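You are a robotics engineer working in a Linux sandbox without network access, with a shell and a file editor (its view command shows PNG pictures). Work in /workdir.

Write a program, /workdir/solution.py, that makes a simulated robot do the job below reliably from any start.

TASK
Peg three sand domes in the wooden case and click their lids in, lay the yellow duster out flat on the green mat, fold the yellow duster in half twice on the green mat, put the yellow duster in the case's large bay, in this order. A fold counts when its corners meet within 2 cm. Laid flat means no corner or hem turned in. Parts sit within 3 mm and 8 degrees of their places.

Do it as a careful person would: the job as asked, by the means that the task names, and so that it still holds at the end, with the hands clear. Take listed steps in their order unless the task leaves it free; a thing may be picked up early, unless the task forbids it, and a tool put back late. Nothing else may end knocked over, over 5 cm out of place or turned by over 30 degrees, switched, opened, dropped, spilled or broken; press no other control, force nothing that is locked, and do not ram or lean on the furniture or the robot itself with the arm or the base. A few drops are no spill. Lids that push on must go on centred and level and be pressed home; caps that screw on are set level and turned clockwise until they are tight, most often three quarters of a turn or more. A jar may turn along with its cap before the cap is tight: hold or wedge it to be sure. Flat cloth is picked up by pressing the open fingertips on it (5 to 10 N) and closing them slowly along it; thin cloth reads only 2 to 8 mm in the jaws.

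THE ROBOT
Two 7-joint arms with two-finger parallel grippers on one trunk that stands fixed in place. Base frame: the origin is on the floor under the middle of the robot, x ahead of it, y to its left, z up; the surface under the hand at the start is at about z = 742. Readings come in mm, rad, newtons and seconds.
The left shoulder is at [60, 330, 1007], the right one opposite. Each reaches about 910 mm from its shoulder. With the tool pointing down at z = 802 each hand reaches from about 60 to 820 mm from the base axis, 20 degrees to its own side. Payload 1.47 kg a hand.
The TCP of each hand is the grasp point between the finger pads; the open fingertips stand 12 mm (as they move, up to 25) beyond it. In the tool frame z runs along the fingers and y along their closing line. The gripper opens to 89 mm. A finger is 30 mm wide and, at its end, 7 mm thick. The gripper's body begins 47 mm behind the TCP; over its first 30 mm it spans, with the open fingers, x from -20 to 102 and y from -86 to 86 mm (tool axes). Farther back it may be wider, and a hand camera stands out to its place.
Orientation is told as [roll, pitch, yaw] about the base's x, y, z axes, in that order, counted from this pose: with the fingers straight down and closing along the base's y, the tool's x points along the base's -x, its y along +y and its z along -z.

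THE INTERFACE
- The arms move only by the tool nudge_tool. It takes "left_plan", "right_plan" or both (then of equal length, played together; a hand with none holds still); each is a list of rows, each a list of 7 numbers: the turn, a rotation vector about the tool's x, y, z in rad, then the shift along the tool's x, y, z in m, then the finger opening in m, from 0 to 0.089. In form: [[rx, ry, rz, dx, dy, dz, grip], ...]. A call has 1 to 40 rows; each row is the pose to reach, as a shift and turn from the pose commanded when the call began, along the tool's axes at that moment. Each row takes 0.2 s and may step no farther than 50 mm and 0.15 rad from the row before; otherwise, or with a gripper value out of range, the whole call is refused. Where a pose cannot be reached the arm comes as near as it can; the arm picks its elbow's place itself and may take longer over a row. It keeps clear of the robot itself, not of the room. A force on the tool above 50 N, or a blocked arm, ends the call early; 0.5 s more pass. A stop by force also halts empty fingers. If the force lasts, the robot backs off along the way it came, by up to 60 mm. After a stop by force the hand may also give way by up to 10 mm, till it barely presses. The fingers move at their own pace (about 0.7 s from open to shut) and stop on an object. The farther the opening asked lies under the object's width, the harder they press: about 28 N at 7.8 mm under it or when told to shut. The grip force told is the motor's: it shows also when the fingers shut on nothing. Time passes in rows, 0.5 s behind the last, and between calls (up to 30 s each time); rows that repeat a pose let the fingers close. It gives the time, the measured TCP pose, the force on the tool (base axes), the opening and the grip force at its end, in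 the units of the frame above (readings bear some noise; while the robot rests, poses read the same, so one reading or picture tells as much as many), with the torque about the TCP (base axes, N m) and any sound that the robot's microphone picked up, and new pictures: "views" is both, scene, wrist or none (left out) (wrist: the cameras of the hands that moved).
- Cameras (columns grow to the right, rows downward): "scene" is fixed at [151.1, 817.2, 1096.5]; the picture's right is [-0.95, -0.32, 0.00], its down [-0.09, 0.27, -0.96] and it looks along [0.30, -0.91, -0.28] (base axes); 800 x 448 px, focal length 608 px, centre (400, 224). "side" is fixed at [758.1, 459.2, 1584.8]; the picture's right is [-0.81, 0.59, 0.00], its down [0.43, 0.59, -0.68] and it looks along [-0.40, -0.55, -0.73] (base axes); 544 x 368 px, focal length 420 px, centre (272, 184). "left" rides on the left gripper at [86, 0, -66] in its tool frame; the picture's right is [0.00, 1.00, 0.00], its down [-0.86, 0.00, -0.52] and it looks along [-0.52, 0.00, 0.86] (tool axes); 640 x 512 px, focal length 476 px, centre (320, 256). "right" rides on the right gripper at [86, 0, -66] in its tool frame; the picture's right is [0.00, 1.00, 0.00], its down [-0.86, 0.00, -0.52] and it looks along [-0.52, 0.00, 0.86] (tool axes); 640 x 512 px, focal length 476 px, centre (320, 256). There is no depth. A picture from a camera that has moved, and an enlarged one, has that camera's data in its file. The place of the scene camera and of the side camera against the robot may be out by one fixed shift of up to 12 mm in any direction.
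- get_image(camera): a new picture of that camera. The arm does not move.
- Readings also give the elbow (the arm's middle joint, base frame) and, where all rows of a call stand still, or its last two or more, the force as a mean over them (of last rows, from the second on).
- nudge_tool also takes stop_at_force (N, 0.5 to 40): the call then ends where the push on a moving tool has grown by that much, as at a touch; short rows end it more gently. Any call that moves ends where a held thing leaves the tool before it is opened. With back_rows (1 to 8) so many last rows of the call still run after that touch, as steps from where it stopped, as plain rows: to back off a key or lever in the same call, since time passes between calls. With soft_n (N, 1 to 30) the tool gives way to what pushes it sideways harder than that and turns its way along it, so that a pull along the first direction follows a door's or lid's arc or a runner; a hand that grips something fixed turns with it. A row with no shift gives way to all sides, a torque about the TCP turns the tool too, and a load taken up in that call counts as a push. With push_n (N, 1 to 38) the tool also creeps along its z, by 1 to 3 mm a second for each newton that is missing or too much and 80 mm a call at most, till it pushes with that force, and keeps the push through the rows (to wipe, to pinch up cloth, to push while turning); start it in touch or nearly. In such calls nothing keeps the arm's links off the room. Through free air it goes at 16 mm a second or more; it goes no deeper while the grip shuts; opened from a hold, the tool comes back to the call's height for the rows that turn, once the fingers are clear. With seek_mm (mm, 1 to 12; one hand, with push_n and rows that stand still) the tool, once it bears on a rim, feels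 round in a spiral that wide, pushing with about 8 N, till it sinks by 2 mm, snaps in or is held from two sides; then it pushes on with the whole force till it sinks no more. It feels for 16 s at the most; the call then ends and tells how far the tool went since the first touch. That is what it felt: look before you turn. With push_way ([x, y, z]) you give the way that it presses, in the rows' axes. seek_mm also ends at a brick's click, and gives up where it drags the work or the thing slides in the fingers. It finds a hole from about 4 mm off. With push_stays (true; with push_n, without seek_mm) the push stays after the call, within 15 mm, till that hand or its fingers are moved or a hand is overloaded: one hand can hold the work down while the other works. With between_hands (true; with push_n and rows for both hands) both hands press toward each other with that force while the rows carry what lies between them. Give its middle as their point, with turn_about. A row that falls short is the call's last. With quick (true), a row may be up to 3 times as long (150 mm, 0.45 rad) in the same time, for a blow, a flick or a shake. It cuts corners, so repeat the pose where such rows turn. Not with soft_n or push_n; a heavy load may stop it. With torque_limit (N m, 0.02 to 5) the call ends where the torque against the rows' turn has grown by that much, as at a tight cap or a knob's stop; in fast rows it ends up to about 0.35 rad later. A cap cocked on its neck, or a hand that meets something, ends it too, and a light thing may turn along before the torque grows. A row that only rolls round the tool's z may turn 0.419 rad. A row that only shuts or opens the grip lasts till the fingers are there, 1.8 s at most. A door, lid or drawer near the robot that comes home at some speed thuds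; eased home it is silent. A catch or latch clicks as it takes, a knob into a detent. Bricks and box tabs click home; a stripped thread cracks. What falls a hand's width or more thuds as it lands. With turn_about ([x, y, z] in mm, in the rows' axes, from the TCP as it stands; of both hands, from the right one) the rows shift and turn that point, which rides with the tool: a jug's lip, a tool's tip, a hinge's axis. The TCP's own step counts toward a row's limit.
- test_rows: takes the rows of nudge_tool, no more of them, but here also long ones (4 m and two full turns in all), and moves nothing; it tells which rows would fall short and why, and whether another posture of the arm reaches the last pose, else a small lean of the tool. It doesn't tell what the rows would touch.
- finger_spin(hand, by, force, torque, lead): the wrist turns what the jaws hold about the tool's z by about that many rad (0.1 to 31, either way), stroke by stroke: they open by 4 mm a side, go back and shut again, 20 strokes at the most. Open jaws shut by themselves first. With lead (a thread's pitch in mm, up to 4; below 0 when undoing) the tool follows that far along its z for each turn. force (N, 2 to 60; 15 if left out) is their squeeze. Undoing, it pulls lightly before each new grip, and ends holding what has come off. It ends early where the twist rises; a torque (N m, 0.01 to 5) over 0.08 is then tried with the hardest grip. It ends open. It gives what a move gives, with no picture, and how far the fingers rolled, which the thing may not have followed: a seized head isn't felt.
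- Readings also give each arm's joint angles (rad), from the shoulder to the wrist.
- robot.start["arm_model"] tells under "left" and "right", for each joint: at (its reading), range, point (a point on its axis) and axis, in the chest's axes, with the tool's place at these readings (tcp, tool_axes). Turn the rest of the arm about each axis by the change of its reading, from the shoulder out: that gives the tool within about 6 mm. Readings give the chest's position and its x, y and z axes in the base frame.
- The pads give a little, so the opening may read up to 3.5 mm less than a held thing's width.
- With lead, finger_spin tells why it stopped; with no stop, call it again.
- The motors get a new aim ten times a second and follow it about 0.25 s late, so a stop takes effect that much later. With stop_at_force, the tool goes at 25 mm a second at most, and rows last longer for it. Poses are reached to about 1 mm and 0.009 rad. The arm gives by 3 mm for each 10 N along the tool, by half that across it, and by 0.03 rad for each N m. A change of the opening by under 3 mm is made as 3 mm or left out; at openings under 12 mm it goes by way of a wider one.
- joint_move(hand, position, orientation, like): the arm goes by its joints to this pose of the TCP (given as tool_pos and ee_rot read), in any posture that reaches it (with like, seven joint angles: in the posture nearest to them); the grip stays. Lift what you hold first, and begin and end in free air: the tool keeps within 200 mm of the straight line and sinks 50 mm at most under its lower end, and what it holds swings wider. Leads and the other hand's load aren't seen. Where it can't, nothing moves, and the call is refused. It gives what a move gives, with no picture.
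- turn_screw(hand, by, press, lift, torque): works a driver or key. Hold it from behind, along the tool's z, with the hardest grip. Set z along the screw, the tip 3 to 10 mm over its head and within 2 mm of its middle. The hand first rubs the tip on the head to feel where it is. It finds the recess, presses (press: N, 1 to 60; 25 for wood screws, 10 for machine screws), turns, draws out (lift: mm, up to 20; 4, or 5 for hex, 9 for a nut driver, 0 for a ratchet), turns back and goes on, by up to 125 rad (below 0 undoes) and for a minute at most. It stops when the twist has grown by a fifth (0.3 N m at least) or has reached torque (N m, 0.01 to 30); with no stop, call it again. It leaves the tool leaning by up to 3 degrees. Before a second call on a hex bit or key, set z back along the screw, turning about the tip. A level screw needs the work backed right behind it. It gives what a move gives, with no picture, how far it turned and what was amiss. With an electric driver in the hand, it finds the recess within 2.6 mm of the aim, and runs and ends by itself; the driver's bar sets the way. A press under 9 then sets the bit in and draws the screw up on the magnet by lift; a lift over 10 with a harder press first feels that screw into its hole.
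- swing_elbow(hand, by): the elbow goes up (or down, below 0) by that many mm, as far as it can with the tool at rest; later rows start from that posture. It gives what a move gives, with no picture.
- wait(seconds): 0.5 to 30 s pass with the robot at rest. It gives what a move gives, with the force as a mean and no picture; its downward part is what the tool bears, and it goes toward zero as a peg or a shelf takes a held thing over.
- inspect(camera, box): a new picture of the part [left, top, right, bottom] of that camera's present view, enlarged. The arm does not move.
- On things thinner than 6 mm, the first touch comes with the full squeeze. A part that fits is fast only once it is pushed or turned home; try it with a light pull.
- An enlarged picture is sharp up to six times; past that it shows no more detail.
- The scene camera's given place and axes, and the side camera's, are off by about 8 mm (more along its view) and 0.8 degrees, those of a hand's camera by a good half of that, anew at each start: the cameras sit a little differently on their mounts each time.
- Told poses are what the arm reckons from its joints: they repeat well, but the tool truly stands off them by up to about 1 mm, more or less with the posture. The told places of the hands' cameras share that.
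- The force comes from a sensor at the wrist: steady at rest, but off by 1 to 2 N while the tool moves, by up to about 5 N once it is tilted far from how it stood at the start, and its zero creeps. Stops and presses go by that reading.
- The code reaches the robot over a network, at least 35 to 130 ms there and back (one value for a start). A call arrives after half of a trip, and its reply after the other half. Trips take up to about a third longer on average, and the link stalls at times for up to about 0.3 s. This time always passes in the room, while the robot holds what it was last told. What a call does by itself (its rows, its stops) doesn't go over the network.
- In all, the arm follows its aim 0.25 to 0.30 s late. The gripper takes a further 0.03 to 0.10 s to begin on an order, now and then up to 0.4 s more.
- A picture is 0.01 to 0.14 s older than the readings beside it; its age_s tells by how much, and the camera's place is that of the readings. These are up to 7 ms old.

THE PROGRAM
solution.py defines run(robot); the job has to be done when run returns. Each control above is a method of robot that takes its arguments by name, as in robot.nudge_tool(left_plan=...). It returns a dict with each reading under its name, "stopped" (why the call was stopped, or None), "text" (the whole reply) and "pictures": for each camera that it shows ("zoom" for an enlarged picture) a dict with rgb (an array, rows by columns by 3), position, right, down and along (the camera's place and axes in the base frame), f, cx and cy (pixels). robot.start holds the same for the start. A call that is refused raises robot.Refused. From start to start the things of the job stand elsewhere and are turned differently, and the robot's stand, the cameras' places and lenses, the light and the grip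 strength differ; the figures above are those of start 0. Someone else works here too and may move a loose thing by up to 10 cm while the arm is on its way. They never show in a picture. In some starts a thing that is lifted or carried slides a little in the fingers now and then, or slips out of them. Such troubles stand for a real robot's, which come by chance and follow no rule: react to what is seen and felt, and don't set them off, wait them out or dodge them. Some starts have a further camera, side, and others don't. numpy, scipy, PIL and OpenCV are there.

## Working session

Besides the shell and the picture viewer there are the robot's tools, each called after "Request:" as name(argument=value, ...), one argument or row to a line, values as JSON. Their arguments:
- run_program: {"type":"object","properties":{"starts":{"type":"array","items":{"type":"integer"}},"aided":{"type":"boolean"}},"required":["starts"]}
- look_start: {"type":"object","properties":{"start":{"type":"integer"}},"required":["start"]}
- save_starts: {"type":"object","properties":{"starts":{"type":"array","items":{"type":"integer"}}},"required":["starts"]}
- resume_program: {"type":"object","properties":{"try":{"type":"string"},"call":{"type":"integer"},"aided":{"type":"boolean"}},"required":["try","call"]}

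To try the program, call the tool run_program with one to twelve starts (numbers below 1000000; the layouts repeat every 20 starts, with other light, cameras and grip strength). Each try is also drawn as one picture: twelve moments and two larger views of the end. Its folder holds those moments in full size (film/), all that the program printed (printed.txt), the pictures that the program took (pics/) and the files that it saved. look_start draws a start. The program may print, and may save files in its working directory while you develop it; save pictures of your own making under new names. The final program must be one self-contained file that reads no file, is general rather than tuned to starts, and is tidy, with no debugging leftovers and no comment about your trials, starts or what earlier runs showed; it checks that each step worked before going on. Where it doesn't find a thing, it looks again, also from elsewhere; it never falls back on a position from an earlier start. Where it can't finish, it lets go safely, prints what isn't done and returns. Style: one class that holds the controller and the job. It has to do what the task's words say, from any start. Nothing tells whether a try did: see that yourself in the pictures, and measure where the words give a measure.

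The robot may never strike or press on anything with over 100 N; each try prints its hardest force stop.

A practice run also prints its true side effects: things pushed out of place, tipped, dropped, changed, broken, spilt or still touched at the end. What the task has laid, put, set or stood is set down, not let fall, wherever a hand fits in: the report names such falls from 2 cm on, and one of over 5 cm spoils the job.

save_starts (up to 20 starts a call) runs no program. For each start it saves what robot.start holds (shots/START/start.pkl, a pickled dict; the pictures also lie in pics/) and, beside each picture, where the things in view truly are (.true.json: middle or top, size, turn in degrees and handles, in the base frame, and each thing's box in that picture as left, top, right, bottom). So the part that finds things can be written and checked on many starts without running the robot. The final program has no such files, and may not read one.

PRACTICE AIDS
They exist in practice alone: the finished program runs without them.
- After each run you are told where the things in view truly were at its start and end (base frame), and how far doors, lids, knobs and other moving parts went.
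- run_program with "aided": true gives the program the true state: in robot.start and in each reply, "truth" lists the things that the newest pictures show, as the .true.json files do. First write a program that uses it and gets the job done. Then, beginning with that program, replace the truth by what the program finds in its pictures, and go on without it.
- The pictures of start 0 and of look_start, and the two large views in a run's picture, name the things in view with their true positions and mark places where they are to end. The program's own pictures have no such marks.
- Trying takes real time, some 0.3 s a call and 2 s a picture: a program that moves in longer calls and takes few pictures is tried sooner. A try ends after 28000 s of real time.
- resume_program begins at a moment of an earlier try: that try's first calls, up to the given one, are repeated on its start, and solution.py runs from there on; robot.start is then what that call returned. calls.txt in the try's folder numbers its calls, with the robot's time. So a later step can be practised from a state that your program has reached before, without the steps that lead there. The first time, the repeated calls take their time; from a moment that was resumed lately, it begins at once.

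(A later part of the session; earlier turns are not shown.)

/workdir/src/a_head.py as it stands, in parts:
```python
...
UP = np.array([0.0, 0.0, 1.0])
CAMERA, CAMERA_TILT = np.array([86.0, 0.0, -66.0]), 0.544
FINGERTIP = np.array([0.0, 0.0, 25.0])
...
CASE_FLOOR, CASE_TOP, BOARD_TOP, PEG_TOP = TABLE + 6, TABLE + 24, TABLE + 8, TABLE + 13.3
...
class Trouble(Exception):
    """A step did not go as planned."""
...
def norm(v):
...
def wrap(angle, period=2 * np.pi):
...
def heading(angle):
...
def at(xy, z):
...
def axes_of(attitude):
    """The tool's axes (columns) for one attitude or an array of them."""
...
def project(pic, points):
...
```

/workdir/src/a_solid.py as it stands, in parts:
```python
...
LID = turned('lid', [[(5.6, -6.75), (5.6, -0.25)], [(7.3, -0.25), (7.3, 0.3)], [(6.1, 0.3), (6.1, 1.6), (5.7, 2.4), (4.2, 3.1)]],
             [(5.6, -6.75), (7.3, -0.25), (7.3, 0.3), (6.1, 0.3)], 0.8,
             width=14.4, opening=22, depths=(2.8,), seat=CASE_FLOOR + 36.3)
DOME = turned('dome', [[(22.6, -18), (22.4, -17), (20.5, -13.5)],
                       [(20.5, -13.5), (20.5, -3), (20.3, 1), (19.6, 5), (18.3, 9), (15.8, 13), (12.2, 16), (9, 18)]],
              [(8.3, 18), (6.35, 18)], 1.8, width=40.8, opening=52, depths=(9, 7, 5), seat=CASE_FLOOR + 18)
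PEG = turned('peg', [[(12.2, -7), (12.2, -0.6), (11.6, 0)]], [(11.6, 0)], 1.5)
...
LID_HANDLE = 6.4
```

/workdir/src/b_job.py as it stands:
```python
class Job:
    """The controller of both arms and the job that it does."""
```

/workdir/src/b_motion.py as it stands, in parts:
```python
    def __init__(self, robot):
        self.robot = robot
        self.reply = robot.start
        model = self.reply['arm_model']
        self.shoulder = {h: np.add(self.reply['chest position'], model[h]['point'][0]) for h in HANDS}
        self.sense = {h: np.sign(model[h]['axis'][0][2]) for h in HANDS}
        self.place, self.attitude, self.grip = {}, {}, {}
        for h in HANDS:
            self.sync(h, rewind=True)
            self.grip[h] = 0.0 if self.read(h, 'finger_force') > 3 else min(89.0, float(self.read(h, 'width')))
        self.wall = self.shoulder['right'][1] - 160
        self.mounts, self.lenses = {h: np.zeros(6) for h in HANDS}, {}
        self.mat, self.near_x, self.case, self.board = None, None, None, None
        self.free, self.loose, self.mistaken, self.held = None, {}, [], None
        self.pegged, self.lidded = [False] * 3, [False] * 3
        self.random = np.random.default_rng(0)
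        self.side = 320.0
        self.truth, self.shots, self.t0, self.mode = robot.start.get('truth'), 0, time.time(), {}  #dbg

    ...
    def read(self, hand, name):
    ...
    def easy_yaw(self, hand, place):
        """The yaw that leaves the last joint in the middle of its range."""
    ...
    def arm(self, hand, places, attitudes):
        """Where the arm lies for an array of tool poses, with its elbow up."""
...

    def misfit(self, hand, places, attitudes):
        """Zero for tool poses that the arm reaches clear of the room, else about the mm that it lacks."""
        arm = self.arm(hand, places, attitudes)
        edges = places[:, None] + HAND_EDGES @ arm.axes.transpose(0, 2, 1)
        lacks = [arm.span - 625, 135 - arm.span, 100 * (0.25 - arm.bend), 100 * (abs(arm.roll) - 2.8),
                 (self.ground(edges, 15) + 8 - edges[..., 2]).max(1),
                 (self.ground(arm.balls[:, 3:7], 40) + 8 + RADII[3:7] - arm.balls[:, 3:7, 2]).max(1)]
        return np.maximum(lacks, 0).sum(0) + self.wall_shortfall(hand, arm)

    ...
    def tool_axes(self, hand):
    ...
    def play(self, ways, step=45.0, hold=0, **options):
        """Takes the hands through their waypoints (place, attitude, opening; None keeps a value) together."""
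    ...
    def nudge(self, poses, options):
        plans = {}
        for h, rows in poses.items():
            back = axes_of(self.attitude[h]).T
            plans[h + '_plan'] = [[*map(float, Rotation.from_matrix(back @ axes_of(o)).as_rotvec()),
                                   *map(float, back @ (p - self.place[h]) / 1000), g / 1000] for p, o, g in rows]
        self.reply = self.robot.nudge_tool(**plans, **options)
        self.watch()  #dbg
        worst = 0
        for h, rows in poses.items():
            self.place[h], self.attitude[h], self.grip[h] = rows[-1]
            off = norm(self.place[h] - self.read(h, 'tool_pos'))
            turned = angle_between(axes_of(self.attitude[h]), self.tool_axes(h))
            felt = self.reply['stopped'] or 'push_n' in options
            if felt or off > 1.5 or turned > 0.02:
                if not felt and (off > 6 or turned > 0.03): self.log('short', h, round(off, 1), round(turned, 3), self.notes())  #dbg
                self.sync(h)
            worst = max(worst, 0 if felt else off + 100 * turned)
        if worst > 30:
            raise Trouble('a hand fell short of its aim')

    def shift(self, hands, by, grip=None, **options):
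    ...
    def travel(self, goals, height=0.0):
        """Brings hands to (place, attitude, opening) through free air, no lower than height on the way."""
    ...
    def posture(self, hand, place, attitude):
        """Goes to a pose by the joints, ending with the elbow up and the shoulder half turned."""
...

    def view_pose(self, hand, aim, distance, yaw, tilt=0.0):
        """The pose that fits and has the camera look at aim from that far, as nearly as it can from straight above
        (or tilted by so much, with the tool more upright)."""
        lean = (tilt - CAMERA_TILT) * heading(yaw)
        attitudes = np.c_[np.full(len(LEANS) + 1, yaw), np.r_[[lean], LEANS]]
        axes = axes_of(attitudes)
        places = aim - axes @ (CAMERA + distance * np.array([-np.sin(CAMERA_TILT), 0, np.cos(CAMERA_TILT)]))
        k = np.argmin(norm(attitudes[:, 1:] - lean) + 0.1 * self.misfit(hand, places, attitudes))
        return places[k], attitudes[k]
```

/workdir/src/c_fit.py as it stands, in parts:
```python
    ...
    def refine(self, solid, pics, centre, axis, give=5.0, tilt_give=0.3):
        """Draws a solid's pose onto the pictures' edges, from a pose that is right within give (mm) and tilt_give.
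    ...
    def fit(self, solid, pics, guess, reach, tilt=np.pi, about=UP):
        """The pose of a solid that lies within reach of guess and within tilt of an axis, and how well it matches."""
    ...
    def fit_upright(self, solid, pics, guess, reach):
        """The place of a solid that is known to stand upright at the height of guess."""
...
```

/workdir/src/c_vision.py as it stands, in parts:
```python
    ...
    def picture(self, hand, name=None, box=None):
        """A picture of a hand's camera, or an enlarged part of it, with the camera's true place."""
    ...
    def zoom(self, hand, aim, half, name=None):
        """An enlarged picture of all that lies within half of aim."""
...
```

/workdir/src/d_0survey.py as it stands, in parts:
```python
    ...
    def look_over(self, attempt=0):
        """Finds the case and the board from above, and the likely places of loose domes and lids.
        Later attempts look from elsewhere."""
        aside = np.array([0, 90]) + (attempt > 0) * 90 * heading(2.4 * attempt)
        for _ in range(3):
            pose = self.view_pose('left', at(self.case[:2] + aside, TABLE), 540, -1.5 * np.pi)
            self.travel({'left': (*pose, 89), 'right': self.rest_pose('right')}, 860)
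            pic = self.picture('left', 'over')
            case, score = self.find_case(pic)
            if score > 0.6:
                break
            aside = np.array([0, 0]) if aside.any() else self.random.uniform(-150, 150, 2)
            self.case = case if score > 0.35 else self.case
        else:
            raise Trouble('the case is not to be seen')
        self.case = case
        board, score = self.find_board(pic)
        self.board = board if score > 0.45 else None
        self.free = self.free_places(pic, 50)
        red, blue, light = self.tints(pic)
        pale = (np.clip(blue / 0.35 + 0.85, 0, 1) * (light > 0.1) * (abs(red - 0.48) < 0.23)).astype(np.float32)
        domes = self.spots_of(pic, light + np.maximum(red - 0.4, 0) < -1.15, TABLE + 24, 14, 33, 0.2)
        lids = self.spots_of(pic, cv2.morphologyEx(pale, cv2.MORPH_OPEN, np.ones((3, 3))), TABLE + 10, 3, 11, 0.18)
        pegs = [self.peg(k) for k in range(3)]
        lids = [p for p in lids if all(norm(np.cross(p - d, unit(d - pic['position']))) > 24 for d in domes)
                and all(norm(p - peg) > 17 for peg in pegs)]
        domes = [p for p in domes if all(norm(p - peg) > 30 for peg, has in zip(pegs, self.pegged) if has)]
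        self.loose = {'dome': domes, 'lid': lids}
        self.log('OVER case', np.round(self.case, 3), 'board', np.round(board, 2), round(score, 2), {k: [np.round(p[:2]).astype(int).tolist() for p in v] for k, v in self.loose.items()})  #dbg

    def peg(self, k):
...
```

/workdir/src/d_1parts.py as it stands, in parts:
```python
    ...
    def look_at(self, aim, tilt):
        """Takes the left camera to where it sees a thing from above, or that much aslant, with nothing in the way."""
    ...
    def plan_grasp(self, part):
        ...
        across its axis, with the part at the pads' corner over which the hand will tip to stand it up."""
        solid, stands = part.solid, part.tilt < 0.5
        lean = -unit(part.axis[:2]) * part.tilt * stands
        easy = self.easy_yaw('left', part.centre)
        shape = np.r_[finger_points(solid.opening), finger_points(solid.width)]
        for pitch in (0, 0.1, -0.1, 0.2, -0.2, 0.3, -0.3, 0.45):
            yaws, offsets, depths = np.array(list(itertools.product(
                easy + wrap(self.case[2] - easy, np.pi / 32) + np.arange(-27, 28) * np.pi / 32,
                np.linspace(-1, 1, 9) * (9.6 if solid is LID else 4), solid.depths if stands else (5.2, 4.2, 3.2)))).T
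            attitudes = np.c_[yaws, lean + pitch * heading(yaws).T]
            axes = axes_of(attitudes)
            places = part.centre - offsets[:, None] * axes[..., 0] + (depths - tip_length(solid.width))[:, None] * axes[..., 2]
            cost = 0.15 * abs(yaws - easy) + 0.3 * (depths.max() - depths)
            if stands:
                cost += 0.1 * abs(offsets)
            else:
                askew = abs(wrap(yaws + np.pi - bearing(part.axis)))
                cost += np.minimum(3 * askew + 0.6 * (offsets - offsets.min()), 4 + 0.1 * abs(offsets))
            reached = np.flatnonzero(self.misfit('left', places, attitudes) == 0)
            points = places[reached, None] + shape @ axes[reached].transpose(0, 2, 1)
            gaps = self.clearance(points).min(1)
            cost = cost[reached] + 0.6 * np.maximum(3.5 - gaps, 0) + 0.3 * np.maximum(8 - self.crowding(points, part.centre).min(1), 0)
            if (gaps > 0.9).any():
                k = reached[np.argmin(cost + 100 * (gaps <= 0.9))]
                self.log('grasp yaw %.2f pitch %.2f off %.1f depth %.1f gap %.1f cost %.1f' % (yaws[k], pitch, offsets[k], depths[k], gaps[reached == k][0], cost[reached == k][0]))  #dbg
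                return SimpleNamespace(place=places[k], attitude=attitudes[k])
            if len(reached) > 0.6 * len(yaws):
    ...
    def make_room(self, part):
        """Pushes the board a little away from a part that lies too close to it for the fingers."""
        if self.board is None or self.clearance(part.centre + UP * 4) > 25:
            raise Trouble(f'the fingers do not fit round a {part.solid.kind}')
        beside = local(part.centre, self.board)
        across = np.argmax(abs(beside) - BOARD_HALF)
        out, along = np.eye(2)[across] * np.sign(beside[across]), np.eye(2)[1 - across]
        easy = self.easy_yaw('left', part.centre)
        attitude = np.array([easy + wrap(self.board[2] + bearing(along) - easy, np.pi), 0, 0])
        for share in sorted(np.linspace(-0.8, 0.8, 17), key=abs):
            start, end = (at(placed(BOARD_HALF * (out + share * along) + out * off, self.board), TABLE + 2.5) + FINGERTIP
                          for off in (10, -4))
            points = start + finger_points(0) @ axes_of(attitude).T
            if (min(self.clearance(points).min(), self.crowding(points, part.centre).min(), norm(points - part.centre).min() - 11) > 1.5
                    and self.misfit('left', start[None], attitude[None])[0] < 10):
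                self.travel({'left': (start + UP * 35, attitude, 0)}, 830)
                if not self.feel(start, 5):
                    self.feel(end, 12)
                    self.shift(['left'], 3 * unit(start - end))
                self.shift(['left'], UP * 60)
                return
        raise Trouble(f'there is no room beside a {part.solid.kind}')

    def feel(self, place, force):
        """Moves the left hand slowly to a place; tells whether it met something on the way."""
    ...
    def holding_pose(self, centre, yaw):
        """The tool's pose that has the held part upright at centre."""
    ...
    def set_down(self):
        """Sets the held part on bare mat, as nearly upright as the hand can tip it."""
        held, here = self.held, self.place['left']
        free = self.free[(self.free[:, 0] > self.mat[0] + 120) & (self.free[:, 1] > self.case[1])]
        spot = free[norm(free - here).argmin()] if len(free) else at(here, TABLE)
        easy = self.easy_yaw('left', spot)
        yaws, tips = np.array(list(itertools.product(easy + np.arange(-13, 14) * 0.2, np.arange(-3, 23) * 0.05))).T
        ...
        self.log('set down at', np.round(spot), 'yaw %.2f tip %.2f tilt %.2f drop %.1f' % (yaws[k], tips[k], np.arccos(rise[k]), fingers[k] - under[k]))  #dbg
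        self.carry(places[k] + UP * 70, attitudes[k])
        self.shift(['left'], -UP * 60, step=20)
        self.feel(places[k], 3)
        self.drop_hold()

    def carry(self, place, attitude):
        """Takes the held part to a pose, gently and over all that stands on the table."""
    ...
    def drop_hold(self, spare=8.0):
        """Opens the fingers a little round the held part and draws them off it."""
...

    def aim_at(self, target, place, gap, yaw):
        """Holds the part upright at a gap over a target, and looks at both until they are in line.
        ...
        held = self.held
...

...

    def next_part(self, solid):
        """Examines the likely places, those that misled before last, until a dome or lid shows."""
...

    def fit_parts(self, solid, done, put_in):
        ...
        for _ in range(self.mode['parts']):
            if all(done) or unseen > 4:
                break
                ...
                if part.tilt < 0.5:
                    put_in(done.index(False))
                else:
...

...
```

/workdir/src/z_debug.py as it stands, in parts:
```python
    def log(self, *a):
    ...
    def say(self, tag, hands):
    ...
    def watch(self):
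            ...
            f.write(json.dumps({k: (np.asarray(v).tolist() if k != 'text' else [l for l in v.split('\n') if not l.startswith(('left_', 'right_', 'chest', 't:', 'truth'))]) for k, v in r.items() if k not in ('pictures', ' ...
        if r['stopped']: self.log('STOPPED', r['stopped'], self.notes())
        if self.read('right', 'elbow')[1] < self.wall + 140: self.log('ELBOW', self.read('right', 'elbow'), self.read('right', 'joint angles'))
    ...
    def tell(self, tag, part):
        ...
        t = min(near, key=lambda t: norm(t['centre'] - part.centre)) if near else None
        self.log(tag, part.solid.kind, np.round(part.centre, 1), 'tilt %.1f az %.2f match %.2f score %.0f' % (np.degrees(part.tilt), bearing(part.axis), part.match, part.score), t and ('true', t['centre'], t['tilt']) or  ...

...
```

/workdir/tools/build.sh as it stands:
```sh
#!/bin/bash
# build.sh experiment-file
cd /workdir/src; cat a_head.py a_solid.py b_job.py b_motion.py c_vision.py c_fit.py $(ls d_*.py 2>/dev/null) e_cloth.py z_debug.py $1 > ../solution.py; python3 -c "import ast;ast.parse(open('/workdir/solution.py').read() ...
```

```bash
cd /workdir && python3 - <<'E'
s=open('src/b_motion.py').read()
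s=s.replace('''    def misfit(self, hand, places, attitudes):
        """Zero for tool poses that the arm reaches clear of the room, else about the mm that it lacks."""''','''    def misfit(self, hand, places, attitudes, nearest=190):
        """Zero for tool poses that the arm reaches clear of the room, with its wrist no nearer than that to its
        shoulder; else about the mm that it lacks."""''')
s=s.replace("135 - arm.span","nearest - arm.span")
s=s.replace('''    def view_pose(''','''    def tidy_arm(self, hand):
        """Brings an elbow that has strayed sideways or down back up."""
        place, attitude = self.place[hand], self.attitude[hand]
        strayed = norm(self.read(hand, 'elbow') - self.arm(hand, place[None], attitude[None]).elbow[0])
        if strayed > 90 or abs(self.read(hand, 'joint angles')[0]) > 1.2:
            self.posture(hand, place, attitude)

    def view_pose(''')
s=s.replace("self.pegged, self.lidded = [False] * 3, [False] * 3","self.pegged, self.lidded = [None] * 3, [None] * 3")
s=s.replace("                if not felt and (off > 6","                self.offs = off  #dbg\n                if not felt and (off > 6")
open('src/b_motion.py','w').write(s)

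s=open('src/d_0survey.py').read()
s=s.replace("""            pic = self.picture('left', 'over')""","""            self.tidy_arm('left')
            pic = self.picture('left', 'over')""")
s=s.replace("self.log('OVER case', np.round(self.case, 3), 'board', np.round(board, 2), round(score, 2)","self.log('OVER case', np.round(self.case, 2).tolist(), 'board', np.round(board, 2).tolist()")
open('src/d_0survey.py','w').write(s)

s=open('src/d_1parts.py').read()
s=s.replace("self.misfit('left', places, attitudes) == 0","self.misfit('left', places, attitudes, 145) == 0")
s=s.replace("self.misfit('left', start[None], attitude[None])[0] < 10","self.misfit('left', start[None], attitude[None], 145)[0] < 10")
s=s.replace("(9.6 if solid is LID else 4)","(9.0 if solid is LID else 4)")
s=s.replace("cost = 0.15 * abs(yaws - easy) + 0.3 * (depths.max() - depths)","cost = 0.15 * abs(yaws - easy) + 0.9 * (depths.max() - depths)")
s=s.replace("else (5.2, 4.2, 3.2))","else (5.6, 4.9, 4.2, 3.5))")
s=s.replace('''        self.carry(places[k] + UP * 70, attitudes[k])
        self.shift(['left'], -UP * 60, step=20)
        self.feel(places[k], 3)
''','''        middle, level = places[k] + axes[k] @ held.offset + UP * 14, attitudes[k] * [1, 0, 0]
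        self.carry(middle + UP * 10 - axes_of(level) @ held.offset, level)
        self.play({'left': [(middle - axes_of(o) @ held.offset, o, None) for o in np.linspace(level, attitudes[k], 4)[1:]]}, hold=1)
        self.feel(places[k], 3)
''')
a=s.index("    def aim_at("); b=s.index("    def next_part(")
s=s[:a]+'''    def aim_at(self, target, place, gap):
        """Holds the part upright at a gap over a target, and looks at both until they are in line.
        Gives the place of the target's top."""
        held, easy = self.held, self.easy_yaw('left', place)
        yaw = easy + wrap(self.case[2] - easy, np.pi)
        for look in range(4):
            top = place + UP * target.parts[-1][-1, 1]
            pose = self.holding_pose(top + UP * (gap + held.solid.foot), yaw)
            if not look:
                self.carry(*pose)
            elif norm(pose[0] - self.place['left']) < 2.5 and norm(pose[1] - self.attitude['left']) < 0.06:
                self.play({'left': [(pose[0] - UP * (gap - 9), pose[1], None)]}, step=18)
                return top
            else:
                self.play({'left': [(*pose, None)]}, hold=1)
            here, axes = self.read('left', 'tool_pos'), self.tool_axes('left')
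            centre, axis = here + axes @ held.offset, axes @ held.axis
            pics = [self.zoom('left', centre, 1.2 * held.solid.radius + 5, held.solid.kind + 'held')]
            part = self.refine(held.solid, pics, centre, axis, 0.7, 0.1)
            slid = self.fit(held.solid, pics, centre, 6, 0.7, axis)
            self.tell('held %s' % np.round((part.centre - here) @ axes - held.offset, 1), part); self.tell('slid', slid)  #dbg
            part = slid if slid.score > 1.15 * part.score + 3 else part
            seen = self.fit_upright(target, [self.zoom('left', place, 1.2 * target.radius + 9, target.kind + 'aim')], place, 7)
            self.tell('target %s' % np.round(seen.centre - place, 1), seen)  #dbg
            if part.match < 0.25 or seen.match < 0.28:
                raise Trouble(f'the {held.solid.kind} or its place is not where it should be')
            held.offset, held.axis, place = (part.centre - here) @ axes, part.axis @ axes, at(seen.centre, place[2])
        raise Trouble(f'the {held.solid.kind} does not come in line')

    def foot_from(self, top):
        """Where the middle of the held part's foot is, from that place."""
        held = self.held
        return self.read('left', 'tool_pos') + self.tool_axes('left') @ (held.offset - held.axis * held.solid.foot) - top

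    def insert(self, target, place, gap, depth, enough):
        """Lowers the held part onto or into a target, by that depth if it will go, and at least far enough."""
        for attempt in range(3):
            top = self.aim_at(target, place, gap)
            for height in (4, 2.5, 2.5, 2.5, 2.5):
                self.shift(['left'], UP * height - self.foot_from(top), step=4, hold=1)
                self.log('  line', np.round(self.foot_from(top), 2))  #dbg
                if height < 3 and norm(self.foot_from(top)[:2]) < 0.25:
                    break
            self.feel(self.place['left'] - UP * (self.foot_from(top)[2] + depth), 6)
            self.say('in %s' % np.round(self.foot_from(top), 1), ['left'])  #dbg
            if attempt and -self.foot_from(top)[2] < enough:
                still = [(self.place['left'], self.attitude['left'], self.grip['left'])] * 3
                self.nudge({'left': still}, dict(push_n=9, seek_mm=3))
                self.say('sought %s' % np.round(self.foot_from(top), 1), ['left'])  #dbg
            if -self.foot_from(top)[2] > enough:
                return
            self.shift(['left'], UP * 15, step=8)
            place = at(top, place[2])
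        raise Trouble(f'a {self.held.solid.kind} does not go in')

    def peg_dome(self, k):
        self.insert(PEG, self.peg(k), 55, PEG_TOP - CASE_FLOOR + 2, 3.5)
        self.shift(['left'], 0, push_n=12, hold=4)
        self.shift(['left'], 0, push_n=2, hold=3)
        self.drop_hold(7)
        seat, pics = at(self.peg(k), DOME.seat), []
        for tilt in (CAMERA_TILT, 0):
            self.look_at(seat + UP * DOME.foot, tilt)
            pics.append(self.zoom('left', seat, 38, 'domeseat'))
        dome = self.fit(DOME, pics, seat, 6, 0.5)
        self.tell('seat %s' % np.round(dome.centre - seat, 1), dome)  #dbg
        if dome.match > 0.3 and dome.tilt < 0.08 and norm(dome.centre[:2] - seat[:2]) < 8 and abs(dome.centre[2] - seat[2]) < 2:
            self.pegged[k] = True

    def lid_in_collar(self, k):
        """The place of the lid in this peg's dome, once home; None if the collar shows empty."""
        seat = at(self.peg(k), DOME.seat)
        self.look_at(seat + UP * DOME.foot, 0)
        pic = self.zoom('left', seat, 34, 'lidseat')
        collar = at(self.fit_upright(DOME, [pic], seat, 7).centre, LID.seat)
        rings = collar + np.c_[heading(np.arange(24) * np.pi / 12).T, np.zeros(24)] * np.array([3.5, 7.2, 11.5])[:, None, None]
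        inside, rim, around = cv2.remap(pic['rgb'][..., 1], project(pic, rings).astype(np.float32), None, cv2.INTER_LINEAR)
        self.log('collar', np.round(collar, 1), np.percentile(inside, 30), np.median(rim), around.max())  #dbg
        return collar if np.percentile(inside, 30) > 0.65 * np.median(rim) > around.max() else None

    def click_lid(self, k):
        """Sets the held lid in the collar, presses it home with the shut fingertips, and feels that it is down."""
        self.insert(DOME, at(self.peg(k), DOME.seat), 26, 3.2, 1.5)
        self.drop_hold()
        for force in (15, 25):
            lid = self.lid_in_collar(k)
            if lid is None or self.lidded[k]:
                break
            handle, easy = lid + UP * LID_HANDLE + FINGERTIP, self.easy_yaw('left', lid)
            self.travel({'left': (handle + UP * 25, np.array([easy, 0, 0]), 0)})
            self.shift(['left'], -UP * 17, step=10, hold=1)
            self.feel(handle - UP * 2, 2)
            self.say('on handle %.1f' % (self.read('left', 'tool_pos')[2] - handle[2]), ['left'])  #dbg
            self.shift(['left'], 0, push_n=force, hold=8)
            self.say('pressed %.1f' % (self.read('left', 'tool_pos')[2] - handle[2]), ['left'])  #dbg
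            self.lidded[k] = bool(abs(self.read('left', 'tool_pos')[2] - handle[2]) < 2)
            self.shift(['left'], UP * 30, step=15)
        if lid is None:
            self.lidded[k] = None

'''+s[b:]
s=s.replace("if all(done) or unseen > 4:","if None not in done or unseen > 4:").replace("done.index(False)","done.index(None)")
open('src/d_1parts.py','w').write(s)
s=open('src/x_parts.py').read().replace("parts=8","parts=7")
open('src/x_parts.py','w').write(s)
s=open('src/z_debug.py').read()
s=s.replace("t and ('true', t['centre'], t['tilt']) or '')","'true %s %s' % (t['centre'], t['tilt']) if t and tag[:3] in ('top', 'bot') else '')")
s=s.replace("if r['stopped']: self.log","if r['stopped'] and 'as much as was asked' not in r['stopped']: self.log")
open('src/z_debug.py','w').write(s)
E
tools/build.sh x_parts.py
```

```text
(no output)
```

Request:
run_program(
  starts=[0,9,17,2,13,16,11,19],
  aided=true,
)

```text
start 0: the program ran to its end; ended at 302 s after 218 calls; force stops 0; side effects: none; picture: runs/019_start0/film.png
truly, at the start (base frame, mm): collared sand dome middle [306.0, 269.0, 768.0], turned -93.0 degrees; collared sand dome middle [374.0, 266.0, 768.0], turned -93.0 degrees; collared sand dome middle [450.0, 255.0, 768.0], turned -39.0 degrees; cast lid middle [303.0, 211.0, 756.0], turned -93.0 degrees; cast lid middle [246.0, 292.0, 748.0], turned -35.0 degrees; cast lid middle [448.0, 198.0, 756.0], turned -23.0 degrees; yellow duster middle [467.0, -279.0, 761.0], its own corners [[425.0, -302.0, 743.0], [341.0, -322.0, 744.0], [506.0, -220.0, 775.0], [587.0, -269.0, 743.0]], 21% lying open; green mat top [591.0, 10.0, 742.0], turned -90.0 degrees; case's large bay top [427.0, 50.0, 748.0], turned -90.0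 degrees; wooden case middle [390.0, 50.0, 754.0], turned -90.0 degrees; dome board middle [372.0, 242.0, 746.0], turned -93.0 degrees
truly, at the end (base frame, mm): collared sand dome middle [278.0, 118.0, 766.0], turned -138.0 degrees; collared sand dome middle [278.0, -18.0, 766.0], turned -82.0 degrees; collared sand dome middle [278.0, 50.0, 766.0], turned -32.0 degrees; cast lid middle [278.0, 50.0, 785.0], turned -68.0 degrees; cast lid middle [278.0, -18.0, 785.0], turned -8.0 degrees; cast lid middle [278.0, 118.0, 785.0], turned -9.0 degrees; yellow duster middle [467.0, -279.0, 761.0], its own corners [[425.0, -302.0, 743.0], [341.0, -322.0, 744.0], [506.0, -220.0, 775.0], [587.0, -269.0, 743.0]], 21% lying open; green mat top [591.0, 10.0, 742.0], turned -90.0 degrees; case's large bay top [427.0, 50.0, 748.0], turned -90.0 degrees; dome board middle [372.0, 242.0, 746.0], turned -93.0 degrees; wooden case middle [390.0, 50.0, 754.0], turned -90.0 degrees
real 492 [True, True, True] [True, True, True]

start 9: the program ran to its end; ended at 357 s after 256 calls; force stops 0; side effects: none; picture: runs/019_start9/film.png
truly, at the start (base frame, mm): collared sand dome middle [247.0, 399.0, 765.0], turned -72.0 degrees; collared sand dome middle [387.0, 418.0, 765.0], turned 94.0 degrees; collared sand dome middle [452.0, 333.0, 768.0], turned 135.0 degrees; cast lid middle [241.0, 308.0, 748.0], turned -22.0 degrees; cast lid middle [382.0, 355.0, 756.0], turned -175.0 degrees; cast lid middle [305.0, 360.0, 756.0], turned -171.0 degrees; yellow duster middle [525.0, -189.0, 764.0], its own corners [[491.0, -193.0, 743.0], [405.0, -155.0, 761.0], [576.0, -141.0, 785.0], [635.0, -256.0, 743.0]], 25% lying open; green mat top [591.0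, 110.0, 742.0], turned -90.0 degrees; case's large bay top [427.0, 150.0, 748.0], turned -90.0 degrees; wooden case middle [390.0, 150.0, 754.0], turned -90.0 degrees; dome board middle [355.0, 350.0, 746.0], turned -90.0 degrees
truly, at the end (base frame, mm): collared sand dome middle [278.0, 82.0, 766.0], turned -77.0 degrees; collared sand dome middle [278.0, 150.0, 766.0], turned 22.0 degrees; collared sand dome middle [278.0, 218.0, 766.0], turned 147.0 degrees; cast lid middle [279.0, 81.0, 786.0], turned -15.0 degrees; cast lid middle [278.0, 150.0, 785.0], turned -152.0 degrees; cast lid middle [278.0, 218.0, 785.0], turned -170.0 degrees; yellow duster middle [525.0, -189.0, 764.0], its own corners [[491.0, -193.0, 743.0], [405.0, -155.0, 761.0], [576.0, -141.0, 785.0], [635.0, -256.0, 743.0]], 25% lying open; green mat top [591.0, 110.0, 742.0], turned -90.0 degrees; case's large bay top [427.0, 150.0, 748.0], turned -90.0 degrees; dome board middle [355.0, 350.0, 746.0], turned -90.0 degrees; wooden case middle [390.0, 150.0, 754.0], turned -90.0 degrees
real 569 [True, True, True] [True, True, True]

start 17: the program ran to its end; ended at 377 s after 256 calls; force stops 0; side effects: none; picture: runs/019_start17/film.png
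truly, at the start (base frame, mm): collared sand dome middle [401.0, 206.0, 768.0], turned -103.0 degrees; collared sand dome middle [411.0, 279.0, 768.0], turned -171.0 degrees; collared sand dome middle [523.0, 274.0, 768.0], turned -90.0 degrees; cast lid middle [342.0, 291.0, 748.0], turned 9.0 degrees; cast lid middle [463.0, 187.0, 749.0], turned 22.0 degrees; cast lid middle [578.0, 212.0, 748.0], turned 147.0 degrees; yellow duster middle [635.0, -268.0, 762.0], its own corners [[630.0, -280.0, 743.0], [534.0, -302.0, 754.0], [596.0, -286.0, 786.0], [774.0, -266.0, 743.0]], 26% lying open; green mat top [691.0, 10.0, 742.0], turned -90.0 degrees; case's large bay top [527.0, 50.0, 748.0], turned -90.0 degrees; wooden case middle [490.0, 50.0, 754.0], turned -90.0 degrees; dome board middle [455.0, 250.0, 746.0], turned -90.0 degrees
truly, at the end (base frame, mm): collared sand dome middle [377.0, -17.0, 766.0], turned -91.0 degrees; collared sand dome middle [377.0, 51.0, 766.0], turned 156.0 degrees; collared sand dome middle [377.0, 119.0, 766.0], turned -96.0 degrees; cast lid middle [377.0, -17.0, 785.0], turned 10.0 degrees; cast lid middle [463.0, 187.0, 749.0], turned 22.0 degrees; cast lid middle [377.0, 51.0, 785.0], turned 86.0 degrees; yellow duster middle [635.0, -268.0, 762.0], its own corners [[630.0, -280.0, 743.0], [534.0, -302.0, 754.0], [596.0, -286.0, 786.0], [774.0, -266.0, 743.0]], 26% lying open; green mat top [691.0, 10.0, 742.0], turned -90.0 degrees; case's large bay top [526.0, 50.0, 748.0], turned -90.0 degrees; dome board middle [455.0, 250.0, 746.0], turned -90.0 degrees; wooden case middle [489.0, 50.0, 754.0], turned -90.0 degrees
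real 606 [True, True, True] [True, True, None]

start 2: the program ran to its end; ended at 347 s after 217 calls; force stops 0; side effects: none; picture: runs/019_start2/film.png
truly, at the start (base frame, mm): collared sand dome middle [260.0, 416.0, 765.0], turned 168.0 degrees; collared sand dome middle [332.0, 307.0, 768.0], turned 1.0 degrees; collared sand dome middle [414.0, 415.0, 766.0], turned -168.0 degrees; cast lid middle [261.0, 273.0, 748.0], turned 48.0 degrees; cast lid middle [337.0, 418.0, 748.0], turned -129.0 degrees; cast lid middle [398.0, 358.0, 756.0], turned 4.0 degrees; yellow duster middle [512.0, -210.0, 762.0], its own corners [[482.0, -251.0, 743.0], [385.0, -237.0, 751.0], [594.0, -178.0, 758.0], [651.0, -201.0, 743.0]], 25% lying open; green mat top [591.0, 110.0, 742.0], turned -90.0 degrees; case's large bay top [427.0, 150.0, 748.0], turned -90.0 degrees; wooden case middle [390.0, 150.0, 754.0], turned -90.0 degrees; dome board middle [355.0, 350.0, 746.0], turned -90.0 degrees
truly, at the end (base frame, mm): collared sand dome middle [279.0, 81.0, 766.0], turned 146.0 degrees; collared sand dome middle [279.0, 149.0, 766.0], turned 7.0 degrees; collared sand dome middle [278.0, 217.0, 766.0], turned 120.0 degrees; cast lid middle [261.0, 273.0, 748.0], turned 48.0 degrees; cast lid middle [397.0, 419.0, 756.0], turned 4.0 degrees; yellow duster middle [512.0, -210.0, 762.0], its own corners [[482.0, -251.0, 743.0], [385.0, -237.0, 751.0], [594.0, -178.0, 758.0], [651.0, -201.0, 743.0]], 25% lying open; green mat top [591.0, 110.0, 742.0], turned -90.0 degrees; case's large bay top [428.0, 149.0, 748.0], turned -90.0 degrees; dome board middle [355.0, 412.0, 746.0], turned -90.0 degrees; wooden case middle [391.0, 149.0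, 754.0], turned -90.0 degrees
real 537 [True, True, True] [True, None, None]

start 13: the program ran to its end; ended at 382 s after 245 calls; force stops 0; side effects: none; picture: runs/019_start13/film.png
truly, at the start (base frame, mm): collared sand dome middle [369.0, 291.0, 768.0], turned 6.0 degrees; collared sand dome middle [368.0, 217.0, 768.0], turned -101.0 degrees; collared sand dome middle [553.0, 291.0, 768.0], turned 117.0 degrees; cast lid middle [561.0, 212.0, 749.0], turned 26.0 degrees; cast lid middle [471.0, 174.0, 748.0], turned -125.0 degrees; cast lid middle [434.0, 319.0, 748.0], turned 56.0 degrees; yellow duster middle [544.0, -340.0, 763.0], its own corners [[526.0, -365.0, 743.0], [427.0, -418.0, 757.0], [511.0, -357.0, 796.0], [676.0, -335.0, 744.0]], 28% lying open; green mat top [691.0, 10.0, 742.0], turned -90.0 degrees; case's large bay top [527.0, 50.0, 748.0], turned -90.0 degrees; wooden case middle [490.0, 50.0, 754.0], turned -90.0 degrees; dome board middle [455.0, 250.0, 746.0], turned -90.0 degrees
truly, at the end (base frame, mm): collared sand dome middle [378.0, 49.0, 766.0], turned 12.0 degrees; collared sand dome middle [378.0, -18.0, 766.0], turned -50.0 degrees; collared sand dome middle [378.0, 118.0, 766.0], turned 123.0 degrees; cast lid middle [378.0, 49.0, 785.0], turned 26.0 degrees; cast lid middle [653.0, 247.0, 749.0], turned 174.0 degrees; cast lid middle [378.0, -18.0, 785.0], turned 145.0 degrees; yellow duster middle [544.0, -340.0, 763.0], its own corners [[526.0, -365.0, 743.0], [427.0, -418.0, 757.0], [511.0, -357.0, 796.0], [676.0, -335.0, 744.0]], 28% lying open; green mat top [691.0, 10.0, 742.0], turned -90.0 degrees; case's large bay top [527.0, 50.0, 748.0], turned -90.0 degrees; dome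 board middle [444.0, 261.0, 746.0], turned -89.0 degrees; wooden case middle [490.0, 50.0, 754.0], turned -90.0 degrees
real 592 [True, True, True] [True, True, None]

start 16: the program ran to its end; ended at 348 s after 247 calls; force stops 0; side effects: none; picture: runs/019_start16/film.png
truly, at the start (base frame, mm): collared sand dome middle [353.0, 412.0, 765.0], turned -12.0 degrees; collared sand dome middle [494.0, 421.0, 765.0], turned 83.0 degrees; collared sand dome middle [574.0, 385.0, 765.0], turned 27.0 degrees; cast lid middle [347.0, 313.0, 748.0], turned -37.0 degrees; cast lid middle [462.0, 278.0, 748.0], turned -108.0 degrees; cast lid middle [554.0, 304.0, 756.0], turned 1.0 degrees; yellow duster middle [577.0, -243.0, 763.0], its own corners [[565.0, -259.0, 743.0], [457.0, -271.0, 753.0], [519.0, -285.0, 777.0], [701.0, -265.0, 744.0]], 30% lying open; green mat top [691.0, 110.0, 742.0], turned -90.0 degrees; case's large bay top [527.0, 150.0, 748.0], turned -90.0 degrees; dome board middle [459.0, 356.0, 746.0], turned -94.0 degrees; wooden case middle [490.0, 150.0, 754.0], turned -90.0 degrees
truly, at the end (base frame, mm): collared sand dome middle [385.0, 85.0, 766.0], turned 100.0 degrees; collared sand dome middle [703.0, 156.0, 760.0], turned -5.0 degrees; collared sand dome middle [574.0, 385.0, 765.0], turned 27.0 degrees; cast lid middle [347.0, 313.0, 748.0], turned -37.0 degrees; cast lid middle [462.0, 278.0, 748.0], turned -108.0 degrees; cast lid middle [554.0, 304.0, 756.0], turned 1.0 degrees; yellow duster middle [577.0, -243.0, 763.0], its own corners [[565.0, -259.0, 743.0], [457.0, -271.0, 753.0], [519.0, -285.0, 777.0], [701.0, -265.0, 744.0]], 30% lying open; green mat top [691.0, 110.0, 742.0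], turned -90.0 degrees; case's large bay top [534.0, 153.0, 748.0], turned -90.0 degrees; dome board middle [459.0, 356.0, 746.0], turned -94.0 degrees; wooden case middle [497.0, 153.0, 754.0], turned -90.0 degrees
solution.py:974: RuntimeWarning: invalid value encountered in arccos
  self.log('set down at', np.round(spot), 'yaw %.2f tip %.2f tilt %.2f drop %.1f' % (yaws[k], tips[k], np.arccos(rise[k]), fingers[k] - under[k]))  #dbg
real 591 [True, None, None] [None, None, None]

start 11: the program ran to its end; ended at 341 s after 222 calls; force stops 0; side effects: ca lid is still touched; picture: runs/019_start11/film.png
truly, at the start (base frame, mm): collared sand dome middle [433.0, 450.0, 765.0], turned 34.0 degrees; collared sand dome middle [548.0, 441.0, 768.0], turned -93.0 degrees; collared sand dome middle [615.0, 465.0, 768.0], turned 93.0 degrees; cast lid middle [524.0, 385.0, 756.0], turned 25.0 degrees; cast lid middle [542.0, 339.0, 748.0], turned -48.0 degrees; cast lid middle [438.0, 399.0, 749.0], turned 108.0 degrees; yellow duster middle [601.0, -155.0, 763.0], its own corners [[566.0, -184.0, 743.0], [510.0, -121.0, 755.0], [673.0, -129.0, 764.0], [690.0, -229.0, 743.0]], 21% lying open; green mat top [741.0, 160.0, 742.0], turned -90.0 degrees; case's large bay top [577.0, 200.0, 748.0], turned -90.0 degrees; dome board middle [546.0, 417.0, 746.0], turned -93.0 degrees; wooden case middle [540.0, 200.0, 754.0], turned -90.0 degrees
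truly, at the end (base frame, mm): collared sand dome middle [434.0, 141.0, 766.0], turned -8.0 degrees; collared sand dome middle [435.0, 209.0, 766.0], turned -124.0 degrees; collared sand dome middle [435.0, 277.0, 766.0], turned 87.0 degrees; cast lid middle [524.0, 385.0, 756.0], turned 25.0 degrees; cast lid middle [432.0, 140.0, 788.0], turned -118.0 degrees; cast lid middle [667.0, 192.0, 838.0], turned -106.0 degrees; yellow duster middle [601.0, -155.0, 763.0], its own corners [[566.0, -184.0, 743.0], [510.0, -121.0, 755.0], [673.0, -129.0, 764.0], [690.0, -229.0, 743.0]], 21% lying open; green mat top [741.0, 160.0, 742.0], turned -90.0 degrees; case's large bay top [584.0, 208.0, 748.0], turned -91.0 degrees; wooden case middle [547.0, 208.0, 754.0], turned -91.0 degrees; dome board middle [547.0, 417.0, 746.0], turned -93.0 degrees
real 541 [True, True, True] [None, None, None]

start 19: the program ran to its end; ended at 333 s after 206 calls; force stops 0; side effects: none; picture: runs/019_start19/film.png
truly, at the start (base frame, mm): collared sand dome middle [252.0, 276.0, 768.0], turned -88.0 degrees; collared sand dome middle [320.0, 278.0, 768.0], turned -88.0 degrees; collared sand dome middle [402.0, 323.0, 766.0], turned 36.0 degrees; cast lid middle [375.0, 251.0, 756.0], turned -58.0 degrees; cast lid middle [341.0, 236.0, 756.0], turned -151.0 degrees; cast lid middle [433.0, 176.0, 749.0], turned 117.0 degrees; yellow duster middle [475.0, -291.0, 766.0], its own corners [[445.0, -295.0, 743.0], [360.0, -302.0, 761.0], [527.0, -279.0, 771.0], [586.0, -325.0, 743.0]], 19% lying open; green mat top [591.0, 10.0, 742.0], turned -90.0 degrees; case's large bay top [427.0, 50.0, 748.0], turned -90.0 degrees; wooden case middle [390.0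, 50.0, 754.0], turned -90.0 degrees; dome board middle [321.0, 254.0, 746.0], turned -88.0 degrees
truly, at the end (base frame, mm): collared sand dome middle [278.0, 119.0, 766.0], turned -71.0 degrees; collared sand dome middle [278.0, 50.0, 766.0], turned -116.0 degrees; collared sand dome middle [278.0, -17.0, 766.0], turned -24.0 degrees; cast lid middle [372.0, 298.0, 756.0], turned -57.0 degrees; cast lid middle [338.0, 283.0, 756.0], turned -150.0 degrees; cast lid middle [302.0, 30.0, 754.0], turned -36.0 degrees; yellow duster middle [475.0, -291.0, 766.0], its own corners [[445.0, -295.0, 743.0], [360.0, -302.0, 761.0], [527.0, -279.0, 771.0], [586.0, -325.0, 743.0]], 19% lying open; green mat top [591.0, 10.0, 742.0], turned -90.0 degrees; case's large bay top [427.0, 50.0, 748.0], turned -90.0 degrees; dome board middle [318.0, 302.0, 746.0], turned -87.0 degrees; wooden case middle [390.0, 50.0, 754.0], turned -90.0 degrees
real 495 [True, True, True] [None, None, None]
```

```bash
cd /workdir && ls runs | tail -20 && wc -l src/* && cat tools/build.sh
```

```text
017_start0
017_start11
017_start13
017_start16
017_start17
017_start19
017_start2
017_start6
017_start9
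018_start0
018_start17
018_start9
019_start0
019_start11
019_start13
019_start16
019_start17
019_start19
019_start2
019_start9
   139 src/a_head.py
    25 src/a_solid.py
     3 src/b_job.py
   214 src/b_motion.py
   116 src/c_fit.py
   133 src/c_vision.py
   190 src/d_0survey.py
   319 src/d_1parts.py
   444 src/e_cloth.py
    22 src/x_cloth.py
    26 src/x_fold.py
    18 src/x_parts.py
    47 src/x_pinch.py
    42 src/x_survey.py
    38 src/z_debug.py
  1776 total
#!/bin/bash
# build.sh experiment-file
cd /workdir/src; cat a_head.py a_solid.py b_job.py b_motion.py c_vision.py c_fit.py $(ls d_*.py 2>/dev/null) e_cloth.py z_debug.py $1 > ../solution.py; python3 -c "import ast;ast.parse(open('/workdir/solution.py').read())"
```

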